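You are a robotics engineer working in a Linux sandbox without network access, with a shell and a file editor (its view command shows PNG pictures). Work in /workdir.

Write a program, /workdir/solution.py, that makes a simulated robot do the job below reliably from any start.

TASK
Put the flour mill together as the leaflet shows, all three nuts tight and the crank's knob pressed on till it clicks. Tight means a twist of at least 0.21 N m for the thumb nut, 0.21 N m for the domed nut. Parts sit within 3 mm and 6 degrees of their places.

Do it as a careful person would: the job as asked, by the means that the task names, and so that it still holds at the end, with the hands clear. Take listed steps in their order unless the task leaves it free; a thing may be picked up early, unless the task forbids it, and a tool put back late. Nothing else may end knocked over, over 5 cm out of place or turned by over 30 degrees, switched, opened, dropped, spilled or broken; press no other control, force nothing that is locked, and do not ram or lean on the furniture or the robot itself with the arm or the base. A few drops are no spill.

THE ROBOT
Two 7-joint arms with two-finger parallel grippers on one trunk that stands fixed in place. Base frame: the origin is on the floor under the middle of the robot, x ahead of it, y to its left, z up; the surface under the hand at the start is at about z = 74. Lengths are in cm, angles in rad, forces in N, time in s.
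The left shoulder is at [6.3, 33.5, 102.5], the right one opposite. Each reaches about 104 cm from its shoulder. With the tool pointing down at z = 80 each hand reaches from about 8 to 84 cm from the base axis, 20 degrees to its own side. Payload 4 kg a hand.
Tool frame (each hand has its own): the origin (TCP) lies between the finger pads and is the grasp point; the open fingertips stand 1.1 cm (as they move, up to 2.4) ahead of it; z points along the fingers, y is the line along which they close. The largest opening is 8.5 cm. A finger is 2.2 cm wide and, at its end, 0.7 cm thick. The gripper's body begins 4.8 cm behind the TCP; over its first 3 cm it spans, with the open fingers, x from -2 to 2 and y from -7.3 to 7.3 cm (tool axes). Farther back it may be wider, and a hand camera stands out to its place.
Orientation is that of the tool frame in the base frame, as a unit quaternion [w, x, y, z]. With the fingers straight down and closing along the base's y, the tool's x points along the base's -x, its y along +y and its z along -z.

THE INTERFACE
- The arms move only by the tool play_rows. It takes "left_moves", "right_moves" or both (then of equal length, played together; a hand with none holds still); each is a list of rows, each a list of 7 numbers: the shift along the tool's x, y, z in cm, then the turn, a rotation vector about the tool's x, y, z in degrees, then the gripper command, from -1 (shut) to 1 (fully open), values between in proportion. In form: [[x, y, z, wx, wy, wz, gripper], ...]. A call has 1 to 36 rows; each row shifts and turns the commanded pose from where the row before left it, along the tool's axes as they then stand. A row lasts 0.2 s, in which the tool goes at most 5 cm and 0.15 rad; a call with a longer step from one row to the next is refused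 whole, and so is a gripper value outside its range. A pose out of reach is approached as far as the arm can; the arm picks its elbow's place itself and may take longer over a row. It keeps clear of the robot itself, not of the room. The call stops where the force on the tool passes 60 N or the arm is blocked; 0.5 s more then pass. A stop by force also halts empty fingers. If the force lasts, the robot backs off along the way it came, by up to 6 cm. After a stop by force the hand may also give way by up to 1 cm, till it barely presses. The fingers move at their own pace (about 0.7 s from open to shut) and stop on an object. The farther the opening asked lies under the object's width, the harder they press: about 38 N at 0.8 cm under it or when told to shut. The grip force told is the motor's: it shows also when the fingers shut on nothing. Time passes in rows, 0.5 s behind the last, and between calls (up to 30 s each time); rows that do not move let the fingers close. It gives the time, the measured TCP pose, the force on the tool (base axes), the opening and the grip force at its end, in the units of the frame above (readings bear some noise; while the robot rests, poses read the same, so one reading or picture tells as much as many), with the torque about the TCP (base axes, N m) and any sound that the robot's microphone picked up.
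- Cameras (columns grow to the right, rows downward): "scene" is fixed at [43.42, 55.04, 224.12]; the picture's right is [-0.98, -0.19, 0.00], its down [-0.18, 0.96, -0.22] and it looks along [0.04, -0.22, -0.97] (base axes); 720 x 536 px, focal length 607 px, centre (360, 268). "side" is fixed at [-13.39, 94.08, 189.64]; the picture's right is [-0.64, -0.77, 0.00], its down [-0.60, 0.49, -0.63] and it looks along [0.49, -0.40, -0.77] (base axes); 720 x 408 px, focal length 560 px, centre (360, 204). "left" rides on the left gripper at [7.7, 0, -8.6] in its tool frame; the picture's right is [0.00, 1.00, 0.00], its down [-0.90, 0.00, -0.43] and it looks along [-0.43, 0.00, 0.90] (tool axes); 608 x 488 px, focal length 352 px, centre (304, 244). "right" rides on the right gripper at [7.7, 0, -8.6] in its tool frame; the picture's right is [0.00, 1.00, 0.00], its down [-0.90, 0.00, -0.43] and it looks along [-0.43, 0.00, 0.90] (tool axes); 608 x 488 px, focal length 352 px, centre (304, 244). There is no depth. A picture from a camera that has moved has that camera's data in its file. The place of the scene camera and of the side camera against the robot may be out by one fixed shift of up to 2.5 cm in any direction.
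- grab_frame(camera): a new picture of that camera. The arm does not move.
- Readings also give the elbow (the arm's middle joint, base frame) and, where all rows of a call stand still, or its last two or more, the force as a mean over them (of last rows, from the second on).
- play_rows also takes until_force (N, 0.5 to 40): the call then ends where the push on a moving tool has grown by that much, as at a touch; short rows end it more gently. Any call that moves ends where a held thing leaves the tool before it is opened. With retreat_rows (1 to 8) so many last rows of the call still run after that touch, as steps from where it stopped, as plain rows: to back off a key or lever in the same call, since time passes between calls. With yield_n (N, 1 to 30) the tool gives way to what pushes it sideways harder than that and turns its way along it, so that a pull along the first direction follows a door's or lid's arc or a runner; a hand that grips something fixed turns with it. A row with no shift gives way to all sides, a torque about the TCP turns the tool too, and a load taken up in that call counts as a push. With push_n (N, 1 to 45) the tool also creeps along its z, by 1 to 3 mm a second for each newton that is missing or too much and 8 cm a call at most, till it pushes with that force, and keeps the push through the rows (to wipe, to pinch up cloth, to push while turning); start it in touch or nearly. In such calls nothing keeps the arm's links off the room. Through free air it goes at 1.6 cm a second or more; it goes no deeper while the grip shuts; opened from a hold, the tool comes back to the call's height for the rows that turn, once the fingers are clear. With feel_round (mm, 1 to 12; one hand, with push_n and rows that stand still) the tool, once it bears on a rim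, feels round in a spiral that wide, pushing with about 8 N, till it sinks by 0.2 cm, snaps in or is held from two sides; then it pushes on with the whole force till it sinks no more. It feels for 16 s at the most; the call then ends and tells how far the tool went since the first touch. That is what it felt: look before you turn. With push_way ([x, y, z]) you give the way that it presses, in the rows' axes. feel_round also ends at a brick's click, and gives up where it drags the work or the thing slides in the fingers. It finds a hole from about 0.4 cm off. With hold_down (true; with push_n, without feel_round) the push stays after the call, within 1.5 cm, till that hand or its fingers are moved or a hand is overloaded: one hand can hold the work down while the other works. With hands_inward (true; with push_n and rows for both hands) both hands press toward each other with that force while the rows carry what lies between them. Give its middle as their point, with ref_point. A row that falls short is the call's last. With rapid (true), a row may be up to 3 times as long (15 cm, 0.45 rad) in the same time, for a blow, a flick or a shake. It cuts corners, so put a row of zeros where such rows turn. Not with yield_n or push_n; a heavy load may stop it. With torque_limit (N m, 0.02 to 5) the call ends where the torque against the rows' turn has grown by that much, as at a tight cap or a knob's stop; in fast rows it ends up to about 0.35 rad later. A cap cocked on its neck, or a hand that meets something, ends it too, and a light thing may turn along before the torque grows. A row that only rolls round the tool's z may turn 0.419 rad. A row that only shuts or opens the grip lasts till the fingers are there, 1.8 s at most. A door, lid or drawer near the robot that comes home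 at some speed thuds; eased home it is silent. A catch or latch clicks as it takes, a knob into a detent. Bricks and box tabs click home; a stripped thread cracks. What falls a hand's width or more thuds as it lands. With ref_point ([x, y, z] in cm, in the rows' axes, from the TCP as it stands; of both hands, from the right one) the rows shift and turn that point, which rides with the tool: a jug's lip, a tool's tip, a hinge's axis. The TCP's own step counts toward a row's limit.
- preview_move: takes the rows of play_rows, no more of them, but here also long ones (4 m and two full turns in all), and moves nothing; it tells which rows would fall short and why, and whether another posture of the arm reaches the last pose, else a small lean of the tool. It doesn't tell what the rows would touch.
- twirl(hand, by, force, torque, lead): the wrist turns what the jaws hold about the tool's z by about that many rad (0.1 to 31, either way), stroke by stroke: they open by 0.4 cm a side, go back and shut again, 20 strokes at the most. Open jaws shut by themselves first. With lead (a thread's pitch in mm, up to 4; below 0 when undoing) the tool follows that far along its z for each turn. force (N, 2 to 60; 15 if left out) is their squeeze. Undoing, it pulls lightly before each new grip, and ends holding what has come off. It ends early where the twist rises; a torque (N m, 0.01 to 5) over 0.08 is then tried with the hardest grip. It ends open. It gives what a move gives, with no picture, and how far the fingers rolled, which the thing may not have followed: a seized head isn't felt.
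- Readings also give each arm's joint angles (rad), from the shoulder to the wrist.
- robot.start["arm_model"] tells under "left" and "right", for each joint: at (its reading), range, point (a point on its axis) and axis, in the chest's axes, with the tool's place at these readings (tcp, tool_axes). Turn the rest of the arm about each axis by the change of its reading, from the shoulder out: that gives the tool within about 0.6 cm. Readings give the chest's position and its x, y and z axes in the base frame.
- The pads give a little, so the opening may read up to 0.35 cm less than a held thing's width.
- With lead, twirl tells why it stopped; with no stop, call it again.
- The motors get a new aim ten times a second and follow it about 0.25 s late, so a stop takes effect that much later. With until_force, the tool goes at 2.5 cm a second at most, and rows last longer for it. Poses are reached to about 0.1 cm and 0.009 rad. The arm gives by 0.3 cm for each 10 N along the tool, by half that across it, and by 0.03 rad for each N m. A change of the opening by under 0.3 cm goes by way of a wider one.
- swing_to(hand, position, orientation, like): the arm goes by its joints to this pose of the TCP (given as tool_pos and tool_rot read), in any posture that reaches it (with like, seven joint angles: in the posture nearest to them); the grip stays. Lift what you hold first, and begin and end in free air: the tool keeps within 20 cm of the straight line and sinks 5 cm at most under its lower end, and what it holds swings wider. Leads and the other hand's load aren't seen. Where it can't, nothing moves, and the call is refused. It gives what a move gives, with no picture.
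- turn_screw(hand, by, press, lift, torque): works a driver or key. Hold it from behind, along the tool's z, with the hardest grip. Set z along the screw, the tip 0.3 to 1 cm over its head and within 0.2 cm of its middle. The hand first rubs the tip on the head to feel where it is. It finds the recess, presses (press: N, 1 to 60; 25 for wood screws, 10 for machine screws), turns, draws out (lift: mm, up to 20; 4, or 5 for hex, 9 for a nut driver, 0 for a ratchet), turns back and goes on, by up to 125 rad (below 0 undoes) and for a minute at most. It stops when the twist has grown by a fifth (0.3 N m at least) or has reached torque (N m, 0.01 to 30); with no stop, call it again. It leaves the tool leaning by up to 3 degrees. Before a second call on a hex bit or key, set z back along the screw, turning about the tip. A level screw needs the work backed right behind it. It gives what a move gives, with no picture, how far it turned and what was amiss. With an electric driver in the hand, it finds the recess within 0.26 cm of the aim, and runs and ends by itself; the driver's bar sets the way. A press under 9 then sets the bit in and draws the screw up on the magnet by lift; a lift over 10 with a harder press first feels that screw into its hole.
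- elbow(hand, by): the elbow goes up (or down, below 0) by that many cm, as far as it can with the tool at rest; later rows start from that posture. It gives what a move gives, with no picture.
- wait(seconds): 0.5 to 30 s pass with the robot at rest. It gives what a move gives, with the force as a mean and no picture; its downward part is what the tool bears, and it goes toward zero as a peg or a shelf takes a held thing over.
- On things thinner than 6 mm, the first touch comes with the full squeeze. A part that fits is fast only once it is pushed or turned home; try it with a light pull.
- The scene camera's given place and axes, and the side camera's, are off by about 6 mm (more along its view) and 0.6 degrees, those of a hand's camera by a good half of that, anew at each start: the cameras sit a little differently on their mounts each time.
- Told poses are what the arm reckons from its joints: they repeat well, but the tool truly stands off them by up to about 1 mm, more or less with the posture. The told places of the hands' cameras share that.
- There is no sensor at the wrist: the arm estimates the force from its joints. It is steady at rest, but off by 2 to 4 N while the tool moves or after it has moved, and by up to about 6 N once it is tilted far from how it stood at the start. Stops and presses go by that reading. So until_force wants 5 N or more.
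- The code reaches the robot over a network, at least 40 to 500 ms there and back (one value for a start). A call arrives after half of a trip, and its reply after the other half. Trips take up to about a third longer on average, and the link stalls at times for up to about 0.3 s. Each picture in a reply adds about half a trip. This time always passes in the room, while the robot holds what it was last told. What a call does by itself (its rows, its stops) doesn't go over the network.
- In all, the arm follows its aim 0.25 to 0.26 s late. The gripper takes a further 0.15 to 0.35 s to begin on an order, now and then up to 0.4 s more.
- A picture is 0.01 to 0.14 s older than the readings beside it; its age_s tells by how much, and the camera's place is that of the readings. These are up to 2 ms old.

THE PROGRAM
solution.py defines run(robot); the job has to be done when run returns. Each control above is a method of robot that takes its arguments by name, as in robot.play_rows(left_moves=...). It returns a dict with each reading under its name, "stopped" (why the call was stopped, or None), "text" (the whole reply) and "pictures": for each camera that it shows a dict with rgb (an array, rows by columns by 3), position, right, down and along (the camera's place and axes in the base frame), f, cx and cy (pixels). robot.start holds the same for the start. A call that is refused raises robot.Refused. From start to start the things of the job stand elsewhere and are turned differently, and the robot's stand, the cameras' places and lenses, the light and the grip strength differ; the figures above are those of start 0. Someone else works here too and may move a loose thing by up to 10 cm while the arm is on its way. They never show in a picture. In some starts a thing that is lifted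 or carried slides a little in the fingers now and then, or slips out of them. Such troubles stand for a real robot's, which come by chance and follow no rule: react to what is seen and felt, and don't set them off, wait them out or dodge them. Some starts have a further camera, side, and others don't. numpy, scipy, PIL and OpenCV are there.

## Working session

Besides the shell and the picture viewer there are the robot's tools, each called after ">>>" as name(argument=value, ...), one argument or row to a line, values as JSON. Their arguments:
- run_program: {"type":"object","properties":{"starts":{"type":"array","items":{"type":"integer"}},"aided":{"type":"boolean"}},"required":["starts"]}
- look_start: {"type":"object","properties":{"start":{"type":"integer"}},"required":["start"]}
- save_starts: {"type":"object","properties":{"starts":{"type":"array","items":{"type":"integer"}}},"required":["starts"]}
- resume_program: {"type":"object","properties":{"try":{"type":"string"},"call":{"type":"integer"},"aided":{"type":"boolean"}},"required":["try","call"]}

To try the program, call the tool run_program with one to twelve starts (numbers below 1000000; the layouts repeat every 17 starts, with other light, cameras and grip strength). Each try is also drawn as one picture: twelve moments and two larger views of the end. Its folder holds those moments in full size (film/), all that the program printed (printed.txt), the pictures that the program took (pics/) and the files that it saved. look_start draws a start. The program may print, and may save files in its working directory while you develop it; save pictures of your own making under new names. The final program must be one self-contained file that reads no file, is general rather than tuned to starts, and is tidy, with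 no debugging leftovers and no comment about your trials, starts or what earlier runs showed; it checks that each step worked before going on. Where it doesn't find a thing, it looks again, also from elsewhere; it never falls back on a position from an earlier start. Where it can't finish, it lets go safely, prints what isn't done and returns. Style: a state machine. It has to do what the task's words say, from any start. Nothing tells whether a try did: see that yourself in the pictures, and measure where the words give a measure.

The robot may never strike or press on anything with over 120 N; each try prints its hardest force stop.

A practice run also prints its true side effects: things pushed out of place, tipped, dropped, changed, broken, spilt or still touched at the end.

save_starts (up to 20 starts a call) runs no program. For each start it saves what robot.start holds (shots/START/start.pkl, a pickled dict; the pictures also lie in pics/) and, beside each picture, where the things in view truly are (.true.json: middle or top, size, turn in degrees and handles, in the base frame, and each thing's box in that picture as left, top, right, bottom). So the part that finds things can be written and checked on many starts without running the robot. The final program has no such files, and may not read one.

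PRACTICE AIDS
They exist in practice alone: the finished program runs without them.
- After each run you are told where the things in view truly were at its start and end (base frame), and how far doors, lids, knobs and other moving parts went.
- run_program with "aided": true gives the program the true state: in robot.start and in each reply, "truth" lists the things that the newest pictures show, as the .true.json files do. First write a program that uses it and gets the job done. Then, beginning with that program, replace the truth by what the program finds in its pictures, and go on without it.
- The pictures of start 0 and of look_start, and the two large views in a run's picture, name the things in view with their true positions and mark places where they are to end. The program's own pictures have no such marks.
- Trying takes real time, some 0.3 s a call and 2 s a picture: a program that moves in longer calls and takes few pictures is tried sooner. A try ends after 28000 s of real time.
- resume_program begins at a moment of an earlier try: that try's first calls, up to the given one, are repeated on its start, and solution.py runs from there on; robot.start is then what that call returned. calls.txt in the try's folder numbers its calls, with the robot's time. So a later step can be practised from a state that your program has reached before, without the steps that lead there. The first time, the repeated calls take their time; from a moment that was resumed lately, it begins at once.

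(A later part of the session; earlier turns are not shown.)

>>> run_program(
  starts=[1,3,17,19,24,25,26,27,29,30,32,33],
  aided=true,
)

```text
start 1: the program ran to its end; ended at 1821 s after 683 calls; force stops 0; side effects: none; picture: runs/012_start1/film.png
truly, at the start (base frame, cm): flour drawer middle [53.6, 49.7, 76.9], turned -90.0 degrees; flour drawer middle [53.6, 58.9, 76.9], turned -90.0 degrees; bronze bearing middle [55.7, -15.7, 75.2], turned 177.0 degrees; spindle middle [56.0, 15.3, 84.8], turned -90.0 degrees; lower millstone middle [54.4, 77.6, 75.7], turned 62.0 degrees; feed worm middle [47.0, 77.9, 75.5], turned 125.0 degrees; upper millstone middle [47.5, 69.0, 76.0], turned -90.0 degrees; stone case middle [37.5, 74.1, 77.9], turned -14.0 degrees; hopper middle [39.5, 50.5, 78.7], turned -90.0 degrees; black pillar middle [56.0, 8.0, 81.1], turned -90.0 degrees; black pillar middle [56.0, 1.2, 81.1], turned -90.0 degrees; bridge bar middle [36.7, 4.5, 76.5], turned -90.0 degrees; white bush middle [51.4, -10.2, 76.7], turned -52.0 degrees; crank middle [62.4, 36.8, 75.8], turned 89.0 degrees; thumb nut middle [46.0, 18.9, 75.9], turned -161.0 degrees; thumb nut middle [60.2, -2.5, 75.9], turned 75.0 degrees
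truly, at the end (base frame, cm): flour drawer middle [51.0, 27.9, 77.9], turned -90.0 degrees; flour drawer middle [50.9, 37.2, 77.9], turned -90.0 degrees; bronze bearing middle [53.4, 32.5, 81.8], turned 176.0 degrees; spindle middle [53.3, 32.5, 90.4], turned -89.0 degrees; lower millstone middle [53.4, 32.5, 84.3], turned 1.0 degrees; feed worm middle [53.4, 32.5, 86.7], turned 1.0 degrees; upper millstone middle [53.5, 32.6, 86.0], turned 146.0 degrees; stone case middle [53.5, 32.5, 84.9], turned -158.0 degrees; hopper middle [53.6, 32.5, 90.5], turned -75.0 degrees; black pillar middle [53.4, 25.0, 88.1], turned -80.0 degrees; black pillar middle [53.4, 40.0, 88.1], turned -70.0 degrees; bridge bar middle [53.4, 32.5, 94.5], turned -90.0 degrees; white bush middle [53.4, 32.5, 95.7], turned 28.0 degrees; crank middle [62.4, 36.7, 75.8], turned 89.0 degrees; thumb nut middle [53.3, 25.0, 95.8], turned 160.0 degrees; thumb nut middle [53.3, 40.0, 95.8], turned 135.0 degrees
pick, crank: the fingers met something
pick, crank: the fingers met something
pick, crank: the fingers met something
pick, crank: the fingers met something
pick, crank: the fingers met something
pick, crank: the fingers met something
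pick, crank: the fingers met something
Not done: crank, domed nut, knob

start 3: the program ran to its end; ended at 2414 s after 935 calls; force stops 0; side effects: none; picture: runs/012_start3/film.png
truly, at the start (base frame, cm): flour drawer middle [53.6, 44.7, 76.9], turned -90.0 degrees; flour drawer middle [53.6, 53.9, 76.9], turned -90.0 degrees; bronze bearing middle [61.7, -9.8, 75.2], turned 98.0 degrees; spindle middle [56.0, 10.3, 84.8], turned -90.0 degrees; lower millstone middle [55.6, 68.3, 76.1], turned -113.0 degrees; feed worm middle [33.7, 33.2, 76.7], turned -147.0 degrees; upper millstone middle [45.0, 74.1, 74.8], turned 159.0 degrees; stone case middle [39.5, 56.5, 77.9], turned -90.0 degrees; hopper middle [39.5, 45.5, 78.7], turned -90.0 degrees; black pillar middle [56.0, 3.0, 81.1], turned -90.0 degrees; black pillar middle [56.0, -3.8, 81.1], turned -90.0 degrees; bridge bar middle [36.7, -0.5, 76.5], turned -90.0 degrees; white bush middle [51.4, 7.8, 76.7], turned 2.0 degrees; crank middle [63.0, 9.6, 76.4], turned -75.0 degrees; thumb nut middle [42.9, -12.5, 75.9], turned -114.0 degrees; thumb nut middle [32.4, 25.0, 75.9], turned 125.0 degrees
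truly, at the end (base frame, cm): flour drawer middle [51.0, 32.1, 77.9], turned -90.0 degrees; flour drawer middle [51.0, 22.7, 77.9], turned -90.0 degrees; bronze bearing middle [53.3, 27.5, 81.8], turned -74.0 degrees; spindle middle [53.3, 27.5, 90.4], turned -91.0 degrees; lower millstone middle [53.3, 27.4, 84.3], turned 179.0 degrees; feed worm middle [53.3, 27.4, 86.7], turned -91.0 degrees; upper millstone middle [53.3, 27.3, 86.0], turned 109.0 degrees; stone case middle [53.4, 27.4, 84.9], turned 126.0 degrees; hopper middle [53.3, 27.4, 90.5], turned -87.0 degrees; black pillar middle [53.3, 19.9, 88.1], turned -62.0 degrees; black pillar middle [53.4, 35.0, 88.1], turned -73.0 degrees; bridge bar middle [53.4, 27.5, 94.5], turned -90.0 degrees; white bush middle [53.4, 27.5, 95.7], turned -5.0 degrees; crank middle [64.6, 11.0, 75.1], turned -89.0 degrees; thumb nut middle [53.3, 35.0, 95.8], turned -68.0 degrees; thumb nut middle [53.3, 20.0, 95.8], turned 174.0 degrees
carry, drawer: the left arm was held up
carry, bearing: the left arm was held up
carry, bearing: the left arm was held up
insert, upper millstone: it does not go on
carry, upper millstone: the hand has no room to put it there
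pick, crank: the left hand was held up
approach, crank: no grasp suits it
approach, crank: no grasp suits it
approach, crank: no grasp suits it
approach, crank: no grasp suits it
approach, crank: no grasp suits it
approach, crank: no grasp suits it
Not done: crank, domed nut, knob

start 17: the program ran to its end; ended at 1074 s after 417 calls; force stops 0; side effects: none; picture: runs/012_start17/film.png
truly, at the start (base frame, cm): flour drawer middle [58.6, 39.7, 76.9], turned -90.0 degrees; flour drawer middle [58.6, 48.9, 76.9], turned -90.0 degrees; bronze bearing middle [45.0, 13.2, 76.4], turned 59.0 degrees; spindle middle [61.0, 5.3, 84.8], turned -90.0 degrees; lower millstone middle [51.3, 67.0, 75.9], turned 48.0 degrees; feed worm middle [44.7, 68.9, 75.5], turned 130.0 degrees; upper millstone middle [62.1, 65.2, 76.0], turned 32.0 degrees; stone case middle [44.5, 51.5, 77.9], turned -90.0 degrees; hopper middle [44.5, 40.5, 78.7], turned -90.0 degrees; black pillar middle [61.0, -2.0, 81.1], turned -90.0 degrees; black pillar middle [61.0, -8.8, 81.1], turned -90.0 degrees; bridge bar middle [41.7, -5.5, 76.5], turned -90.0 degrees; white bush middle [63.7, -19.0, 76.7], turned -157.0 degrees; crank middle [48.2, 0.6, 77.8], turned -90.0 degrees; thumb nut middle [50.9, -25.2, 74.7], turned 114.0 degrees; thumb nut middle [38.4, 16.1, 75.9], turned 0.0 degrees
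truly, at the end (base frame, cm): flour drawer middle [52.2, 40.6, 80.9], turned -88.0 degrees; flour drawer middle [55.9, 27.1, 77.9], turned -90.0 degrees; bronze bearing middle [54.4, 48.5, 76.4], turned 147.0 degrees; spindle middle [61.0, 5.3, 84.8], turned -90.0 degrees; lower millstone middle [51.3, 67.0, 75.9], turned 48.0 degrees; feed worm middle [44.7, 68.9, 75.5], turned 130.0 degrees; upper millstone middle [62.1, 65.2, 76.0], turned 32.0 degrees; stone case middle [44.5, 51.5, 77.9], turned -90.0 degrees; hopper middle [44.5, 40.5, 78.7], turned -90.0 degrees; black pillar middle [61.0, -2.0, 81.1], turned -90.0 degrees; black pillar middle [61.0, -8.8, 81.1], turned -90.0 degrees; bridge bar middle [41.7, -5.5, 76.5], turned -90.0 degrees; white bush middle [63.7, -19.0, 76.7], turned -157.0 degrees; crank middle [48.2, 0.6, 77.8], turned -90.0 degrees; thumb nut middle [50.9, -25.2, 74.7], turned 114.0 degrees; thumb nut middle [38.4, 16.1, 75.9], turned 0.0 degrees
carry, drawer: the left arm was held up
search, drawer: it is nowhere to be seen
search, drawer: it is nowhere to be seen
search, drawer: it is nowhere to be seen
search, drawer: it is nowhere to be seen
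search, drawer: it is nowhere to be seen
search, drawer: it is nowhere to be seen
Not done: drawer, bearing, spindle, lower millstone, feed worm, upper millstone, stone case, hopper, pillar, pillar, bridge bar, bush, thumb nut, thumb nut, crank, domed nut, knob

start 19: the program ran to its end; ended at 1979 s after 701 calls; force stops 0; side effects: none; picture: runs/012_start19/film.png
truly, at the start (base frame, cm): flour drawer middle [48.6, 49.7, 76.9], turned -90.0 degrees; flour drawer middle [48.6, 58.9, 76.9], turned -90.0 degrees; bronze bearing middle [33.1, -8.8, 76.4], turned -64.0 degrees; spindle middle [51.0, 15.3, 84.8], turned -90.0 degrees; lower millstone middle [50.7, 78.2, 75.6], turned 146.0 degrees; feed worm middle [29.7, 43.2, 76.7], turned 156.0 degrees; upper millstone middle [28.9, 74.5, 76.0], turned 108.0 degrees; stone case middle [37.9, 75.9, 77.9], turned 153.0 degrees; hopper middle [34.5, 50.5, 78.7], turned -90.0 degrees; black pillar middle [51.0, 8.0, 81.1], turned -90.0 degrees; black pillar middle [51.0, 1.2, 81.1], turned -90.0 degrees; bridge bar middle [31.7, 4.5, 76.5], turned -90.0 degrees; white bush middle [60.8, -7.0, 75.3], turned 95.0 degrees; crank middle [28.6, 24.3, 77.0], turned -95.0 degrees; thumb nut middle [38.0, 11.4, 75.9], turned -147.0 degrees; thumb nut middle [57.5, 18.9, 74.7], turned 170.0 degrees
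truly, at the end (base frame, cm): flour drawer middle [46.0, 37.3, 77.9], turned -90.0 degrees; flour drawer middle [46.0, 27.8, 77.9], turned -90.0 degrees; bronze bearing middle [48.4, 32.6, 81.8], turned 1.0 degrees; spindle middle [48.3, 32.5, 90.4], turned -89.0 degrees; lower millstone middle [48.3, 32.6, 84.3], turned -179.0 degrees; feed worm middle [48.3, 32.5, 86.7], turned 91.0 degrees; upper millstone middle [48.3, 32.5, 86.0], turned -175.0 degrees; stone case middle [48.3, 32.5, 84.9], turned 32.0 degrees; hopper middle [48.3, 32.5, 90.5], turned -102.0 degrees; black pillar middle [48.3, 40.1, 88.1], turned -91.0 degrees; black pillar middle [48.4, 25.1, 88.1], turned -90.0 degrees; bridge bar middle [48.3, 32.5, 94.5], turned -90.0 degrees; white bush middle [48.3, 32.5, 95.7], turned -33.0 degrees; crank middle [48.4, 27.7, 99.1], turned -89.0 degrees; thumb nut middle [48.4, 40.0, 95.8], turned -150.0 degrees; thumb nut middle [48.4, 25.0, 95.8], turned 139.0 degrees
approach, drawer: it is no longer where it was
pick, thumb nut: the fingers met something
The mill is put together.

start 24: the program ran to its end; ended at 2157 s after 687 calls; force stops 0; side effects: none; picture: runs/012_start24/film.png
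truly, at the start (base frame, cm): flour drawer middle [58.6, 39.7, 76.9], turned -90.0 degrees; flour drawer middle [58.6, 48.9, 76.9], turned -90.0 degrees; bronze bearing middle [52.3, -8.8, 76.4], turned 135.0 degrees; spindle middle [61.0, 5.3, 84.8], turned -90.0 degrees; lower millstone middle [57.4, 68.7, 75.5], turned -148.0 degrees; feed worm middle [38.6, 54.2, 76.7], turned -58.0 degrees; upper millstone middle [41.3, 68.3, 75.5], turned 40.0 degrees; stone case middle [44.5, 51.5, 77.9], turned -90.0 degrees; hopper middle [44.5, 40.5, 78.7], turned -90.0 degrees; black pillar middle [61.0, -2.0, 81.1], turned -90.0 degrees; black pillar middle [61.0, -8.8, 81.1], turned -90.0 degrees; bridge bar middle [41.7, -5.5, 76.5], turned -90.0 degrees; white bush middle [68.3, -4.5, 75.3], turned 90.0 degrees; crank middle [70.5, 3.1, 75.8], turned -43.0 degrees; thumb nut middle [55.2, -24.0, 74.7], turned -129.0 degrees; thumb nut middle [50.7, 0.9, 75.9], turned 149.0 degrees
truly, at the end (base frame, cm): flour drawer middle [55.9, 27.3, 77.9], turned -90.0 degrees; flour drawer middle [55.9, 17.9, 77.9], turned -90.0 degrees; bronze bearing middle [58.2, 22.6, 81.8], turned -169.0 degrees; spindle middle [58.2, 22.6, 90.4], turned -90.0 degrees; lower millstone middle [58.2, 22.6, 84.3], turned 90.0 degrees; feed worm middle [58.2, 22.6, 86.7], turned 2.0 degrees; upper millstone middle [58.2, 22.6, 86.0], turned -153.0 degrees; stone case middle [58.3, 22.6, 84.9], turned 15.0 degrees; hopper middle [58.2, 22.6, 90.5], turned -95.0 degrees; black pillar middle [58.3, 15.1, 88.1], turned -52.0 degrees; black pillar middle [58.3, 30.1, 88.1], turned -35.0 degrees; bridge bar middle [58.3, 22.6, 94.5], turned -90.0 degrees; white bush middle [58.3, 22.5,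 95.7], turned -105.0 degrees; crank middle [58.3, 17.8, 99.1], turned -90.0 degrees; thumb nut middle [58.3, 15.1, 95.8], turned 154.0 degrees; thumb nut middle [58.3, 30.1, 95.8], turned -171.0 degrees
The mill is put together.

start 25: the program ran to its end; ended at 2022 s after 717 calls; force stops 0; side effects: none; picture: runs/012_start25/film.png
truly, at the start (base frame, cm): flour drawer middle [48.6, 49.7, 76.9], turned -90.0 degrees; flour drawer middle [48.6, 58.9, 76.9], turned -90.0 degrees; bronze bearing middle [42.9, -14.6, 75.2], turned -176.0 degrees; spindle middle [51.0, 15.3, 84.8], turned -90.0 degrees; lower millstone middle [51.1, 78.2, 75.6], turned 164.0 degrees; feed worm middle [53.0, 67.4, 76.7], turned 5.0 degrees; upper millstone middle [42.5, 69.0, 76.0], turned -90.0 degrees; stone case middle [34.5, 61.5, 77.9], turned -90.0 degrees; hopper middle [40.2, 79.4, 77.7], turned 122.0 degrees; black pillar middle [51.0, 8.0, 81.1], turned -90.0 degrees; black pillar middle [51.0, 1.2, 81.1], turned -90.0 degrees; bridge bar middle [31.7, 4.5, 76.5], turned -90.0 degrees; white bush middle [54.2, -15.8, 75.3], turned -168.0 degrees; crank middle [41.1, 11.8, 77.0], turned 24.0 degrees; thumb nut middle [46.5, -8.7, 75.9], turned 117.0 degrees; thumb nut middle [59.4, 32.1, 74.7], turned -148.0 degrees
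truly, at the end (base frame, cm): flour drawer middle [46.0, 37.2, 77.9], turned -90.0 degrees; flour drawer middle [46.0, 27.8, 77.9], turned -90.0 degrees; bronze bearing middle [48.3, 32.5, 81.8], turned -96.0 degrees; spindle middle [48.3, 32.4, 90.4], turned -90.0 degrees; lower millstone middle [48.3, 32.5, 84.3], turned -90.0 degrees; feed worm middle [48.3, 32.5, 86.7], turned 0.0 degrees; upper millstone middle [48.4, 32.5, 86.0], turned 151.0 degrees; stone case middle [48.4, 32.5, 84.9], turned -109.0 degrees; hopper middle [48.4, 32.5, 90.5], turned 37.0 degrees; black pillar middle [48.3, 24.9, 88.1], turned -93.0 degrees; black pillar middle [48.4, 40.0, 88.1], turned -34.0 degrees; bridge bar middle [48.3, 32.4, 94.5], turned -90.0 degrees; white bush middle [48.3, 32.4, 95.7], turned -30.0 degrees; crank middle [48.4, 27.6, 99.1], turned -90.0 degrees; thumb nut middle [48.3, 40.0, 95.8], turned 153.0 degrees; thumb nut middle [48.3, 25.0, 95.8], turned 144.0 degrees
pick, bush: the fingers missed it
The mill is put together.

start 26: the program ran to its end; ended at 2086 s after 718 calls; force stops 0; side effects: none; picture: runs/012_start26/film.png
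truly, at the start (base frame, cm): flour drawer middle [68.6, 39.7, 76.9], turned -90.0 degrees; flour drawer middle [68.6, 48.9, 76.9], turned -90.0 degrees; bronze bearing middle [57.9, -8.8, 76.4], turned -6.0 degrees; spindle middle [71.0, 5.3, 84.8], turned -90.0 degrees; lower millstone middle [71.0, 59.0, 76.1], turned -90.0 degrees; feed worm middle [61.1, 68.5, 75.5], turned 102.0 degrees; upper millstone middle [50.0, 68.9, 75.4], turned 32.0 degrees; stone case middle [54.5, 51.5, 77.9], turned -90.0 degrees; hopper middle [54.5, 40.5, 78.7], turned -90.0 degrees; black pillar middle [71.0, -2.0, 81.1], turned -90.0 degrees; black pillar middle [71.0, -8.8, 81.1], turned -90.0 degrees; bridge bar middle [51.7, -5.5, 76.5], turned -90.0 degrees; white bush middle [51.5, 12.7, 76.7], turned -155.0 degrees; crank middle [75.5, 0.9, 77.0], turned 92.0 degrees; thumb nut middle [59.2, 8.3, 75.9], turned 79.0 degrees; thumb nut middle [79.5, 21.5, 74.7], turned -174.0 degrees
truly, at the end (base frame, cm): flour drawer middle [66.0, 27.3, 77.9], turned -90.0 degrees; flour drawer middle [66.0, 17.9, 77.9], turned -90.0 degrees; bronze bearing middle [68.3, 22.6, 81.8], turned 9.0 degrees; spindle middle [68.3, 22.5, 90.4], turned -93.0 degrees; lower millstone middle [68.4, 22.5, 84.3], turned -92.0 degrees; feed worm middle [68.3, 22.5, 86.7], turned -3.0 degrees; upper millstone middle [68.4, 22.5, 86.0], turned -67.0 degrees; stone case middle [68.4, 22.6, 84.9], turned -75.0 degrees; hopper middle [68.5, 22.7, 90.5], turned -123.0 degrees; black pillar middle [68.4, 15.0, 88.1], turned 1.0 degrees; black pillar middle [68.3, 30.1, 88.1], turned -125.0 degrees; bridge bar middle [68.3, 22.6, 94.5], turned -90.0 degrees; white bush middle [68.3, 22.5, 95.7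], turned -97.0 degrees; crank middle [68.4, 17.8, 99.2], turned -90.0 degrees; thumb nut middle [68.3, 30.0, 95.8], turned 51.0 degrees; thumb nut middle [68.3, 15.0, 95.8], turned 137.0 degrees
pick, thumb nut: the fingers missed it
The mill is put together.

start 27: the program ran to its end; ended at 2275 s after 854 calls; force stops 0; side effects: none; picture: runs/012_start27/film.png
truly, at the start (base frame, cm): flour drawer middle [48.6, 49.7, 76.9], turned -90.0 degrees; flour drawer middle [48.6, 58.9, 76.9], turned -90.0 degrees; bronze bearing middle [46.0, 11.8, 76.4], turned -26.0 degrees; spindle middle [51.0, 15.3, 84.8], turned -90.0 degrees; lower millstone middle [49.7, 74.1, 76.1], turned -122.0 degrees; feed worm middle [35.4, 73.8, 76.7], turned 115.0 degrees; upper millstone middle [42.1, 79.1, 74.8], turned -100.0 degrees; stone case middle [34.5, 61.5, 77.9], turned -90.0 degrees; hopper middle [34.5, 50.5, 78.7], turned -90.0 degrees; black pillar middle [51.0, 8.0, 81.1], turned -90.0 degrees; black pillar middle [51.0, 1.2, 81.1], turned -90.0 degrees; bridge bar middle [31.7, 4.5, 76.5], turned -90.0 degrees; white bush middle [38.7, -9.2, 76.7], turned -33.0 degrees; crank middle [27.5, 35.6, 77.0], turned 81.0 degrees; thumb nut middle [57.3, 10.0, 75.3], turned 97.0 degrees; thumb nut middle [49.9, -13.4, 74.7], turned -102.0 degrees
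truly, at the end (base frame, cm): flour drawer middle [46.0, 37.2, 77.9], turned -90.0 degrees; flour drawer middle [46.0, 27.8, 77.9], turned -90.0 degrees; bronze bearing middle [48.3, 32.5, 81.8], turned 23.0 degrees; spindle middle [48.3, 32.4, 90.4], turned -86.0 degrees; lower millstone middle [48.3, 32.5, 84.3], turned -176.0 degrees; upper millstone middle [48.3, 32.5, 86.0], turned -171.0 degrees; stone case middle [48.3, 32.4, 84.9], turned 150.0 degrees; hopper middle [48.3, 32.4, 90.5], turned -104.0 degrees; black pillar middle [48.4, 40.0, 88.1], turned -77.0 degrees; black pillar middle [48.4, 25.0, 88.1], turned -88.0 degrees; bridge bar middle [48.4, 32.5, 94.5], turned -90.0 degrees; white bush middle [48.4, 32.4, 95.7], turned 56.0 degrees; crank middle [48.8, 27.7, 98.8], turned -86.0 degrees; thumb nut middle [48.3, 25.0, 95.8], turned 12.0 degrees; thumb nut middle [48.3, 40.0, 95.8], turned -94.0 degrees; domed nut middle [33.5, 32.7, 76.5], turned -128.0 degrees
approach, domed nut: the left arm has no clear way
insert, domed nut: it does not go on
insert, domed nut: it does not go on
insert, domed nut: it does not go on
insert, domed nut: it does not go on
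insert, domed nut: it does not go on
insert, domed nut: it does not go on
Not done: domed nut, knob

start 29: the program ran to its end; ended at 1976 s after 616 calls; force stops 0; side effects: none; picture: runs/012_start29/film.png
truly, at the start (base frame, cm): flour drawer middle [58.6, 49.7, 76.9], turned -90.0 degrees; flour drawer middle [58.6, 58.9, 76.9], turned -90.0 degrees; bronze bearing middle [55.3, -4.0, 76.4], turned 79.0 degrees; spindle middle [61.0, 15.3, 84.8], turned -90.0 degrees; lower millstone middle [61.0, 69.0, 76.1], turned -90.0 degrees; feed worm middle [39.8, 74.0, 76.7], turned -62.0 degrees; upper millstone middle [52.5, 69.0, 76.0], turned -90.0 degrees; stone case middle [52.2, 78.7, 77.4], turned -26.0 degrees; hopper middle [44.5, 50.5, 78.7], turned -90.0 degrees; black pillar middle [61.0, 8.0, 81.1], turned -90.0 degrees; black pillar middle [61.0, 1.2, 81.1], turned -90.0 degrees; bridge bar middle [41.7, 4.5, 76.5], turned -90.0 degrees; white bush middle [52.1, 17.9, 76.7], turned 53.0 degrees; crank middle [64.9, 19.5, 77.0], turned 3.0 degrees; thumb nut middle [43.4, 18.6, 75.9], turned 143.0 degrees; thumb nut middle [45.9, -9.4, 75.9], turned -171.0 degrees
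truly, at the end (base frame, cm): flour drawer middle [56.0, 27.7, 77.9], turned -90.0 degrees; flour drawer middle [56.0, 37.1, 77.9], turned -90.0 degrees; bronze bearing middle [58.4, 32.5, 81.8], turned 98.0 degrees; spindle middle [58.4, 32.4, 90.4], turned -94.0 degrees; lower millstone middle [58.4, 32.5, 84.3], turned -94.0 degrees; feed worm middle [58.3, 32.5, 86.7], turned 176.0 degrees; upper millstone middle [58.4, 32.4, 86.0], turned -108.0 degrees; stone case middle [58.4, 32.5, 84.9], turned 48.0 degrees; hopper middle [58.4, 32.4, 90.5], turned -110.0 degrees; black pillar middle [58.3, 25.0, 88.1], turned -49.0 degrees; black pillar middle [58.4, 40.0, 88.1], turned -17.0 degrees; bridge bar middle [58.4, 32.5, 94.5], turned -90.0 degrees; white bush middle [58.4, 32.4, 95.7], turned 47.0 degrees; crank middle [58.4, 27.6, 99.1], turned -90.0 degrees; thumb nut middle [58.3, 40.0, 95.8], turned 100.0 degrees; thumb nut middle [58.3, 25.0, 95.8], turned -166.0 degrees
insert, stone case: it does not go on
pick, thumb nut: the fingers missed it
The mill is put together.

start 30: the program ran to its end; ended at 2053 s after 727 calls; force stops 0; side effects: none; picture: runs/012_start30/film.png
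truly, at the start (base frame, cm): flour drawer middle [53.6, 44.7, 76.9], turned -90.0 degrees; flour drawer middle [53.6, 53.9, 76.9], turned -90.0 degrees; bronze bearing middle [54.4, -20.1, 75.2], turned -11.0 degrees; spindle middle [56.0, 10.3, 84.8], turned -90.0 degrees; lower millstone middle [38.1, 69.4, 76.1], turned -75.0 degrees; feed worm middle [33.1, 54.0, 76.7], turned 46.0 degrees; upper millstone middle [45.6, 73.0, 75.5], turned 107.0 degrees; stone case middle [39.5, 56.5, 77.9], turned -90.0 degrees; hopper middle [39.5, 45.5, 78.7], turned -90.0 degrees; black pillar middle [56.0, 3.0, 81.1], turned -90.0 degrees; black pillar middle [56.0, -3.8, 81.1], turned -90.0 degrees; bridge bar middle [36.7, -0.5, 76.5], turned -90.0 degrees; white bush middle [44.3, 5.3, 76.7], turned -67.0 degrees; crank middle [64.0, 8.3, 75.1], turned 89.0 degrees; thumb nut middle [39.2, 13.4, 75.9], turned 38.0 degrees; thumb nut middle [65.1, 21.0, 74.7], turned -104.0 degrees
truly, at the end (base frame, cm): flour drawer middle [51.0, 22.8, 77.9], turned -90.0 degrees; flour drawer middle [51.0, 32.2, 77.9], turned -90.0 degrees; bronze bearing middle [53.4, 27.4, 81.8], turned 2.0 degrees; spindle middle [53.4, 27.4, 90.4], turned -86.0 degrees; lower millstone middle [53.4, 27.4, 84.3], turned -86.0 degrees; feed worm middle [53.4, 27.4, 86.7], turned 94.0 degrees; upper millstone middle [53.5, 27.4, 86.0], turned 80.0 degrees; stone case middle [53.5, 27.3, 84.9], turned 81.0 degrees; hopper middle [53.5, 27.3, 90.5], turned -86.0 degrees; black pillar middle [53.3, 34.9, 88.1], turned -55.0 degrees; bridge bar middle [53.4, 27.4, 94.5], turned -90.0 degrees; white bush middle [53.4, 27.4, 95.7], turned -2.0 degrees; crank middle [64.8, 8.1, 75.1], turned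 90.0 degrees; thumb nut middle [53.3, 20.0, 95.8], turned 19.0 degrees; thumb nut middle [53.3, 35.0, 95.8], turned -87.0 degrees; domed nut middle [61.0, -18.0, 75.4], turned -152.0 degrees
pick, crank: the fingers met something
pick, crank: the fingers met something
pick, crank: the fingers met something
pick, crank: the fingers met something
pick, crank: the fingers met something
pick, crank: the fingers met something
pick, crank: the fingers met something
Not done: crank, domed nut, knob

start 32: the program did not end by itself; ended at 107 s after 52 calls; force stops 0; side effects: none; picture: runs/012_start32/film.png
truly, at the start (base frame, cm): flour drawer middle [58.6, 39.7, 76.9], turned -90.0 degrees; flour drawer middle [58.6, 48.9, 76.9], turned -90.0 degrees; bronze bearing middle [68.9, -14.1, 75.2], turned 165.0 degrees; spindle middle [61.0, 5.3, 84.8], turned -90.0 degrees; lower millstone middle [54.9, 67.5, 75.8], turned 131.0 degrees; feed worm middle [38.6, 47.6, 76.7], turned 93.0 degrees; upper millstone middle [52.5, 59.0, 76.0], turned -90.0 degrees; stone case middle [43.4, 67.7, 77.7], turned 169.0 degrees; hopper middle [44.5, 40.5, 78.7], turned -90.0 degrees; black pillar middle [61.0, -2.0, 81.1], turned -90.0 degrees; black pillar middle [61.0, -8.8, 81.1], turned -90.0 degrees; bridge bar middle [41.7, -5.5, 76.5], turned -90.0 degrees; white bush middle [70.9, 4.8, 75.3], turned 91.0 degrees; crank middle [48.2, 0.6, 77.8], turned -90.0 degrees; thumb nut middle [54.2, -9.3, 75.9], turned -93.0 degrees; thumb nut middle [69.8, -4.1, 74.7], turned 21.0 degrees
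truly, at the end (base frame, cm): flour drawer middle [58.6, 39.7, 76.9], turned -90.0 degrees; flour drawer middle [58.6, 48.9, 76.9], turned -90.0 degrees; bronze bearing middle [68.9, -14.1, 75.2], turned 165.0 degrees; spindle middle [61.0, 5.3, 84.8], turned -90.0 degrees; lower millstone middle [54.9, 67.5, 75.8], turned 131.0 degrees; feed worm middle [38.6, 47.6, 76.7], turned 93.0 degrees; upper millstone middle [52.5, 59.0, 76.0], turned -90.0 degrees; stone case middle [43.4, 67.7, 77.7], turned 169.0 degrees; hopper middle [44.5, 40.5, 78.7], turned -90.0 degrees; black pillar middle [61.0, -2.0, 81.1], turned -90.0 degrees; black pillar middle [61.0, -8.8, 81.1], turned -90.0 degrees; bridge bar middle [41.7, -5.5, 76.5], turned -90.0 degrees; white bush middle [70.9, 4.8, 75.3], turned 91.0 degrees; crank middle [48.2, 0.6, 77.8], turned -90.0 degrees; thumb nut middle [54.2, -9.3, 75.9], turned -93.0 degrees; thumb nut middle [69.8, -4.1, 74.7], turned 21.0 degrees

start 33: the program ran to its end; ended at 2330 s after 768 calls; force stops 0; side effects: none; picture: runs/012_start33/film.png
truly, at the start (base frame, cm): flour drawer middle [69.3, 31.5, 75.7], turned 179.0 degrees; flour drawer middle [58.6, 53.9, 76.9], turned -90.0 degrees; bronze bearing middle [64.9, -12.3, 76.4], turned 8.0 degrees; spindle middle [61.0, 10.3, 84.8], turned -90.0 degrees; lower millstone middle [46.4, 69.3, 76.1], turned 71.0 degrees; feed worm middle [38.9, 60.8, 76.7], turned 162.0 degrees; upper millstone middle [55.0, 73.6, 75.4], turned -134.0 degrees; stone case middle [44.5, 56.5, 77.9], turned -90.0 degrees; hopper middle [44.5, 45.5, 78.7], turned -90.0 degrees; black pillar middle [61.0, 3.0, 81.1], turned -90.0 degrees; black pillar middle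 [61.0, -3.8, 81.1], turned -90.0 degrees; bridge bar middle [41.7, -0.5, 76.5], turned -90.0 degrees; white bush middle [53.0, -3.3, 76.7], turned 19.0 degrees; crank middle [48.2, 5.6, 77.8], turned -90.0 degrees; thumb nut middle [70.9, -4.0, 74.7], turned 167.0 degrees; thumb nut middle [42.1, 12.5, 75.9], turned 128.0 degrees
truly, at the end (base frame, cm): flour drawer middle [56.1, 22.8, 77.9], turned -91.0 degrees; flour drawer middle [56.1, 32.3, 77.9], turned -90.0 degrees; bronze bearing middle [58.5, 27.6, 81.8], turned 82.0 degrees; spindle middle [58.4, 27.6, 90.4], turned -90.0 degrees; lower millstone middle [58.4, 27.6, 84.3], turned 90.0 degrees; feed worm middle [58.4, 27.6, 86.7], turned -90.0 degrees; upper millstone middle [58.5, 27.5, 86.0], turned 137.0 degrees; stone case middle [58.4, 27.5, 84.9], turned -75.0 degrees; hopper middle [58.3, 27.5, 90.5], turned -137.0 degrees; black pillar middle [58.4, 20.1, 88.1], turned -98.0 degrees; black pillar middle [58.5, 35.1, 88.1], turned -18.0 degrees; bridge bar middle [58.5, 27.6, 94.5], turned -90.0 degrees; white bush middle [58.5, 27.5, 95.7], turned 35.0 degrees; crank middle [58.4, 22.8, 99.1], turned -91.0 degrees; thumb nut middle [58.4, 20.1, 95.8], turned 69.0 degrees; thumb nut middle [58.5, 35.1, 95.8], turned 174.0 degrees
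approach, drawer: it is no longer where it was
insert, drawer: it does not go on
carry, spindle: the left hand was held up
insert, spindle: it does not go on
The mill is put together.
```

```bash
cd /workdir && ls runs | tail -15 && wc -l src/*.py
```

```text
011_start3
011_start4
011_start5
012_start1
012_start17
012_start19
012_start24
012_start25
012_start26
012_start27
012_start29
012_start3
012_start30
012_start32
012_start33
    18 src/00_head.py
   147 src/10_geometry.py
    83 src/20_chain.py
   139 src/30_shapes.py
   220 src/35_kit.py
   212 src/40_vision.py
   187 src/45_finder.py
   290 src/50_hand.py
   115 src/60_planner.py
   298 src/65_bench.py
   441 src/70_job.py
  2150 total
```

```bash
cd /workdir && tail -30 runs/012_start32/log.txt; ls runs/012_start32 | head -30; grep TORQUE runs/012_*/log.txt | cut -c1-220
```

```text
  #27 56s l swing  [-23.    38.42 112.03] F [-2  0  0] w 8.5   
  #28 60s r swing  [-10.43 -48.38 108.69] F [-2 -4  0] w 8.5   
  #29 63s r swing  [ -6.87 -30.34 104.95] F [-3 -2 -1] w 8.5   
  #30 66s r swing  [-14.97  -8.01  98.52] F [-2 -1 -5] w 8.5   
  look v11 call 31
  #32 72s r swing  [ -4.41  -2.04 104.03] F [-1 -2 -7] w 8.5   
  #33 73s r swing  [-4.32 -1.96 99.89] F [-1 -1 -5] w 8.5   
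  look v12 call 34
  #35 80s r swing  [ -8.16 -13.83 104.07] F [ 0 -2 -2] w 8.5   
  #36 81s r swing  [ -8.15 -13.8  100.42] F [ 0  0 -1] w 8.5   
  look v13 call 37
  #38 87s r swing  [ 11.41 -13.52 103.96] F [-2 -1 -6] w 8.5   
  #39 88s r swing  [ 11.37 -13.5   99.04] F [-2 -2 -3] w 8.5   
  look v14 call 40
  #41 91s r swing  [-13.3   -2.88 104.06] F [ 0 -2 -2] w 8.5   
  #42 93s r swing  [-13.39  -2.89  99.78] F [ 1 -1 -4] w 8.5   
  look v15 call 43
  #44 96s r swing  [-11.39 -22.97  99.65] F [ 0 -1 -3] w 8.5   
  look v16 call 45
  #46 98s r swing  [ 11.39 -29.57 103.91] F [-1  0 -4] w 8.5   
  #47 100s r swing  [ 11.36 -29.51  98.87] F [ 0 -1 -3] w 8.5   
  look v17 call 48
  #49 102s r swing  [  9.14 -43.37  99.75] F [ 0 -1 -2] w 8.5   
  look v18 call 50
  #51 106s r swing  [-11.97 -42.72  99.73] F [ 0  0 -3] w 8.5   
  look v19 call 52
    fit <genexpr> SPINDLE sup 0.62 c [  2.72 -17.18  84.81] d [ 0.01 -0.    0.01] rot [-0.1 -0.   0.5] yaw 0.5 tilt 0.1
    fit <genexpr> SPINDLE sup 0.62 c [  2.72 -17.18  84.81] d [ 0.01 -0.    0.01] rot [ -0.1  -0.  -20.3] yaw 1.7 tilt 0.1
    fit <genexpr> SPINDLE sup 0.48 c [  2.72 -17.17  84.8 ] d [0.01 0.   0.  ] rot [-0.1 -0.  -7. ] yaw 38.0 tilt 0.1
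    fit <genexpr> SPINDLE sup 0.62 c [  2.72 -17.18  84.81] d [ 0.01 -0.    0.01] rot [-0.1  0.1 21.4] yaw 89.4 tilt 0.1
calls.txt
film
film.png
fits.pkl
full.txt
log.txt
pics
printed.txt
solution.py
v001.pkl
v002.pkl
v003.pkl
v004.pkl
v005.pkl
v006.pkl
v007.pkl
v008.pkl
v009.pkl
v010.pkl
v011.pkl
v012.pkl
v013.pkl
v014.pkl
v015.pkl
v016.pkl
v017.pkl
v018.pkl
v019.pkl
runs/012_start24/log.txt:TORQUE breakaway [ 0.06  0.18  0.26  0.21  0.31  0.3  -0.01 -0.19 -0.24 -0.25 -0.23 -0.28 -0.22 -0.24 -0.33 -0.26 -0.2  -0.16 -0.22 -0.11 -0.15 -0.15 -0.09 -0.15  0.02 -0.08]
runs/012_start24/log.txt:TORQUE open 0.01
runs/012_start24/log.txt:TORQUE again the twist at the wrist rose to the torque asked for
runs/012_start24/log.txt:TORQUE 0.45 the twist at the wrist rose to the torque asked for {'heard': None, 'fingers rolled': 0.017}
runs/012_start24/log.txt:TORQUE 0.6 None {'heard': None, 'fingers rolled': 1.885}
runs/012_start24/log.txt:TORQUE 0.8 None {'heard': None, 'fingers rolled': 1.885}
runs/012_start25/log.txt:TORQUE breakaway [ 0.08  0.11  0.37  0.27  0.41  0.35  0.04 -0.12 -0.28 -0.07 -0.21 -0.16 -0.18 -0.24 -0.29 -0.27 -0.25 -0.11 -0.14 -0.28 -0.3  -0.19 -0.09 -0.22 -0.07 -0.12]
runs/012_start25/log.txt:TORQUE open 0.0
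runs/012_start25/log.txt:TORQUE again the twist at the wrist rose to the torque asked for
runs/012_start25/log.txt:TORQUE 0.45 the twist at the wrist rose to the torque asked for {'heard': None, 'fingers rolled': 0.017}
runs/012_start25/log.txt:TORQUE 0.6 None {'heard': None, 'fingers rolled': 1.885}
runs/012_start25/log.txt:TORQUE 0.8 None {'heard': None, 'fingers rolled': 1.885}
runs/012_start26/log.txt:TORQUE breakaway [ 0.04  0.28  0.24  0.4   0.3   0.5   0.07 -0.09 -0.06  0.04 -0.18 -0.11 -0.06 -0.05 -0.05  0.01  0.07  0.04  0.13 -0.01  0.22  0.24  0.15  0.31  0.23  0.27]
runs/012_start26/log.txt:TORQUE open 0.29
runs/012_start26/log.txt:TORQUE again the twist at the wrist rose to the torque asked for
runs/012_start26/log.txt:TORQUE 0.45 the twist at the wrist rose to the torque asked for {'heard': None, 'fingers rolled': 0.017}
runs/012_start26/log.txt:TORQUE 0.6 the twist at the wrist rose to the torque asked for {'heard': None, 'fingers rolled': 0.017}
runs/012_start26/log.txt:TORQUE 0.8 None {'heard': None, 'fingers rolled': 1.885}
runs/012_start30/log.txt:TORQUE breakaway [-0.01  0.25  0.18  0.15  0.2   0.25  0.02 -0.05 -0.1  -0.24 -0.33 -0.38 -0.39 -0.24 -0.35 -0.24 -0.13 -0.24 -0.21 -0.32 -0.16 -0.14 -0.08 -0.14 -0.06 -0.12]
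runs/012_start30/log.txt:TORQUE open -0.02
runs/012_start30/log.txt:TORQUE again the twist at the wrist rose to the torque asked for
runs/012_start30/log.txt:TORQUE 0.45 None {'heard': None, 'fingers rolled': 1.885}
runs/012_start30/log.txt:TORQUE 0.6 None {'heard': None, 'fingers rolled': 1.885}
runs/012_start30/log.txt:TORQUE 0.8 None {'heard': None, 'fingers rolled': 1.885}
```

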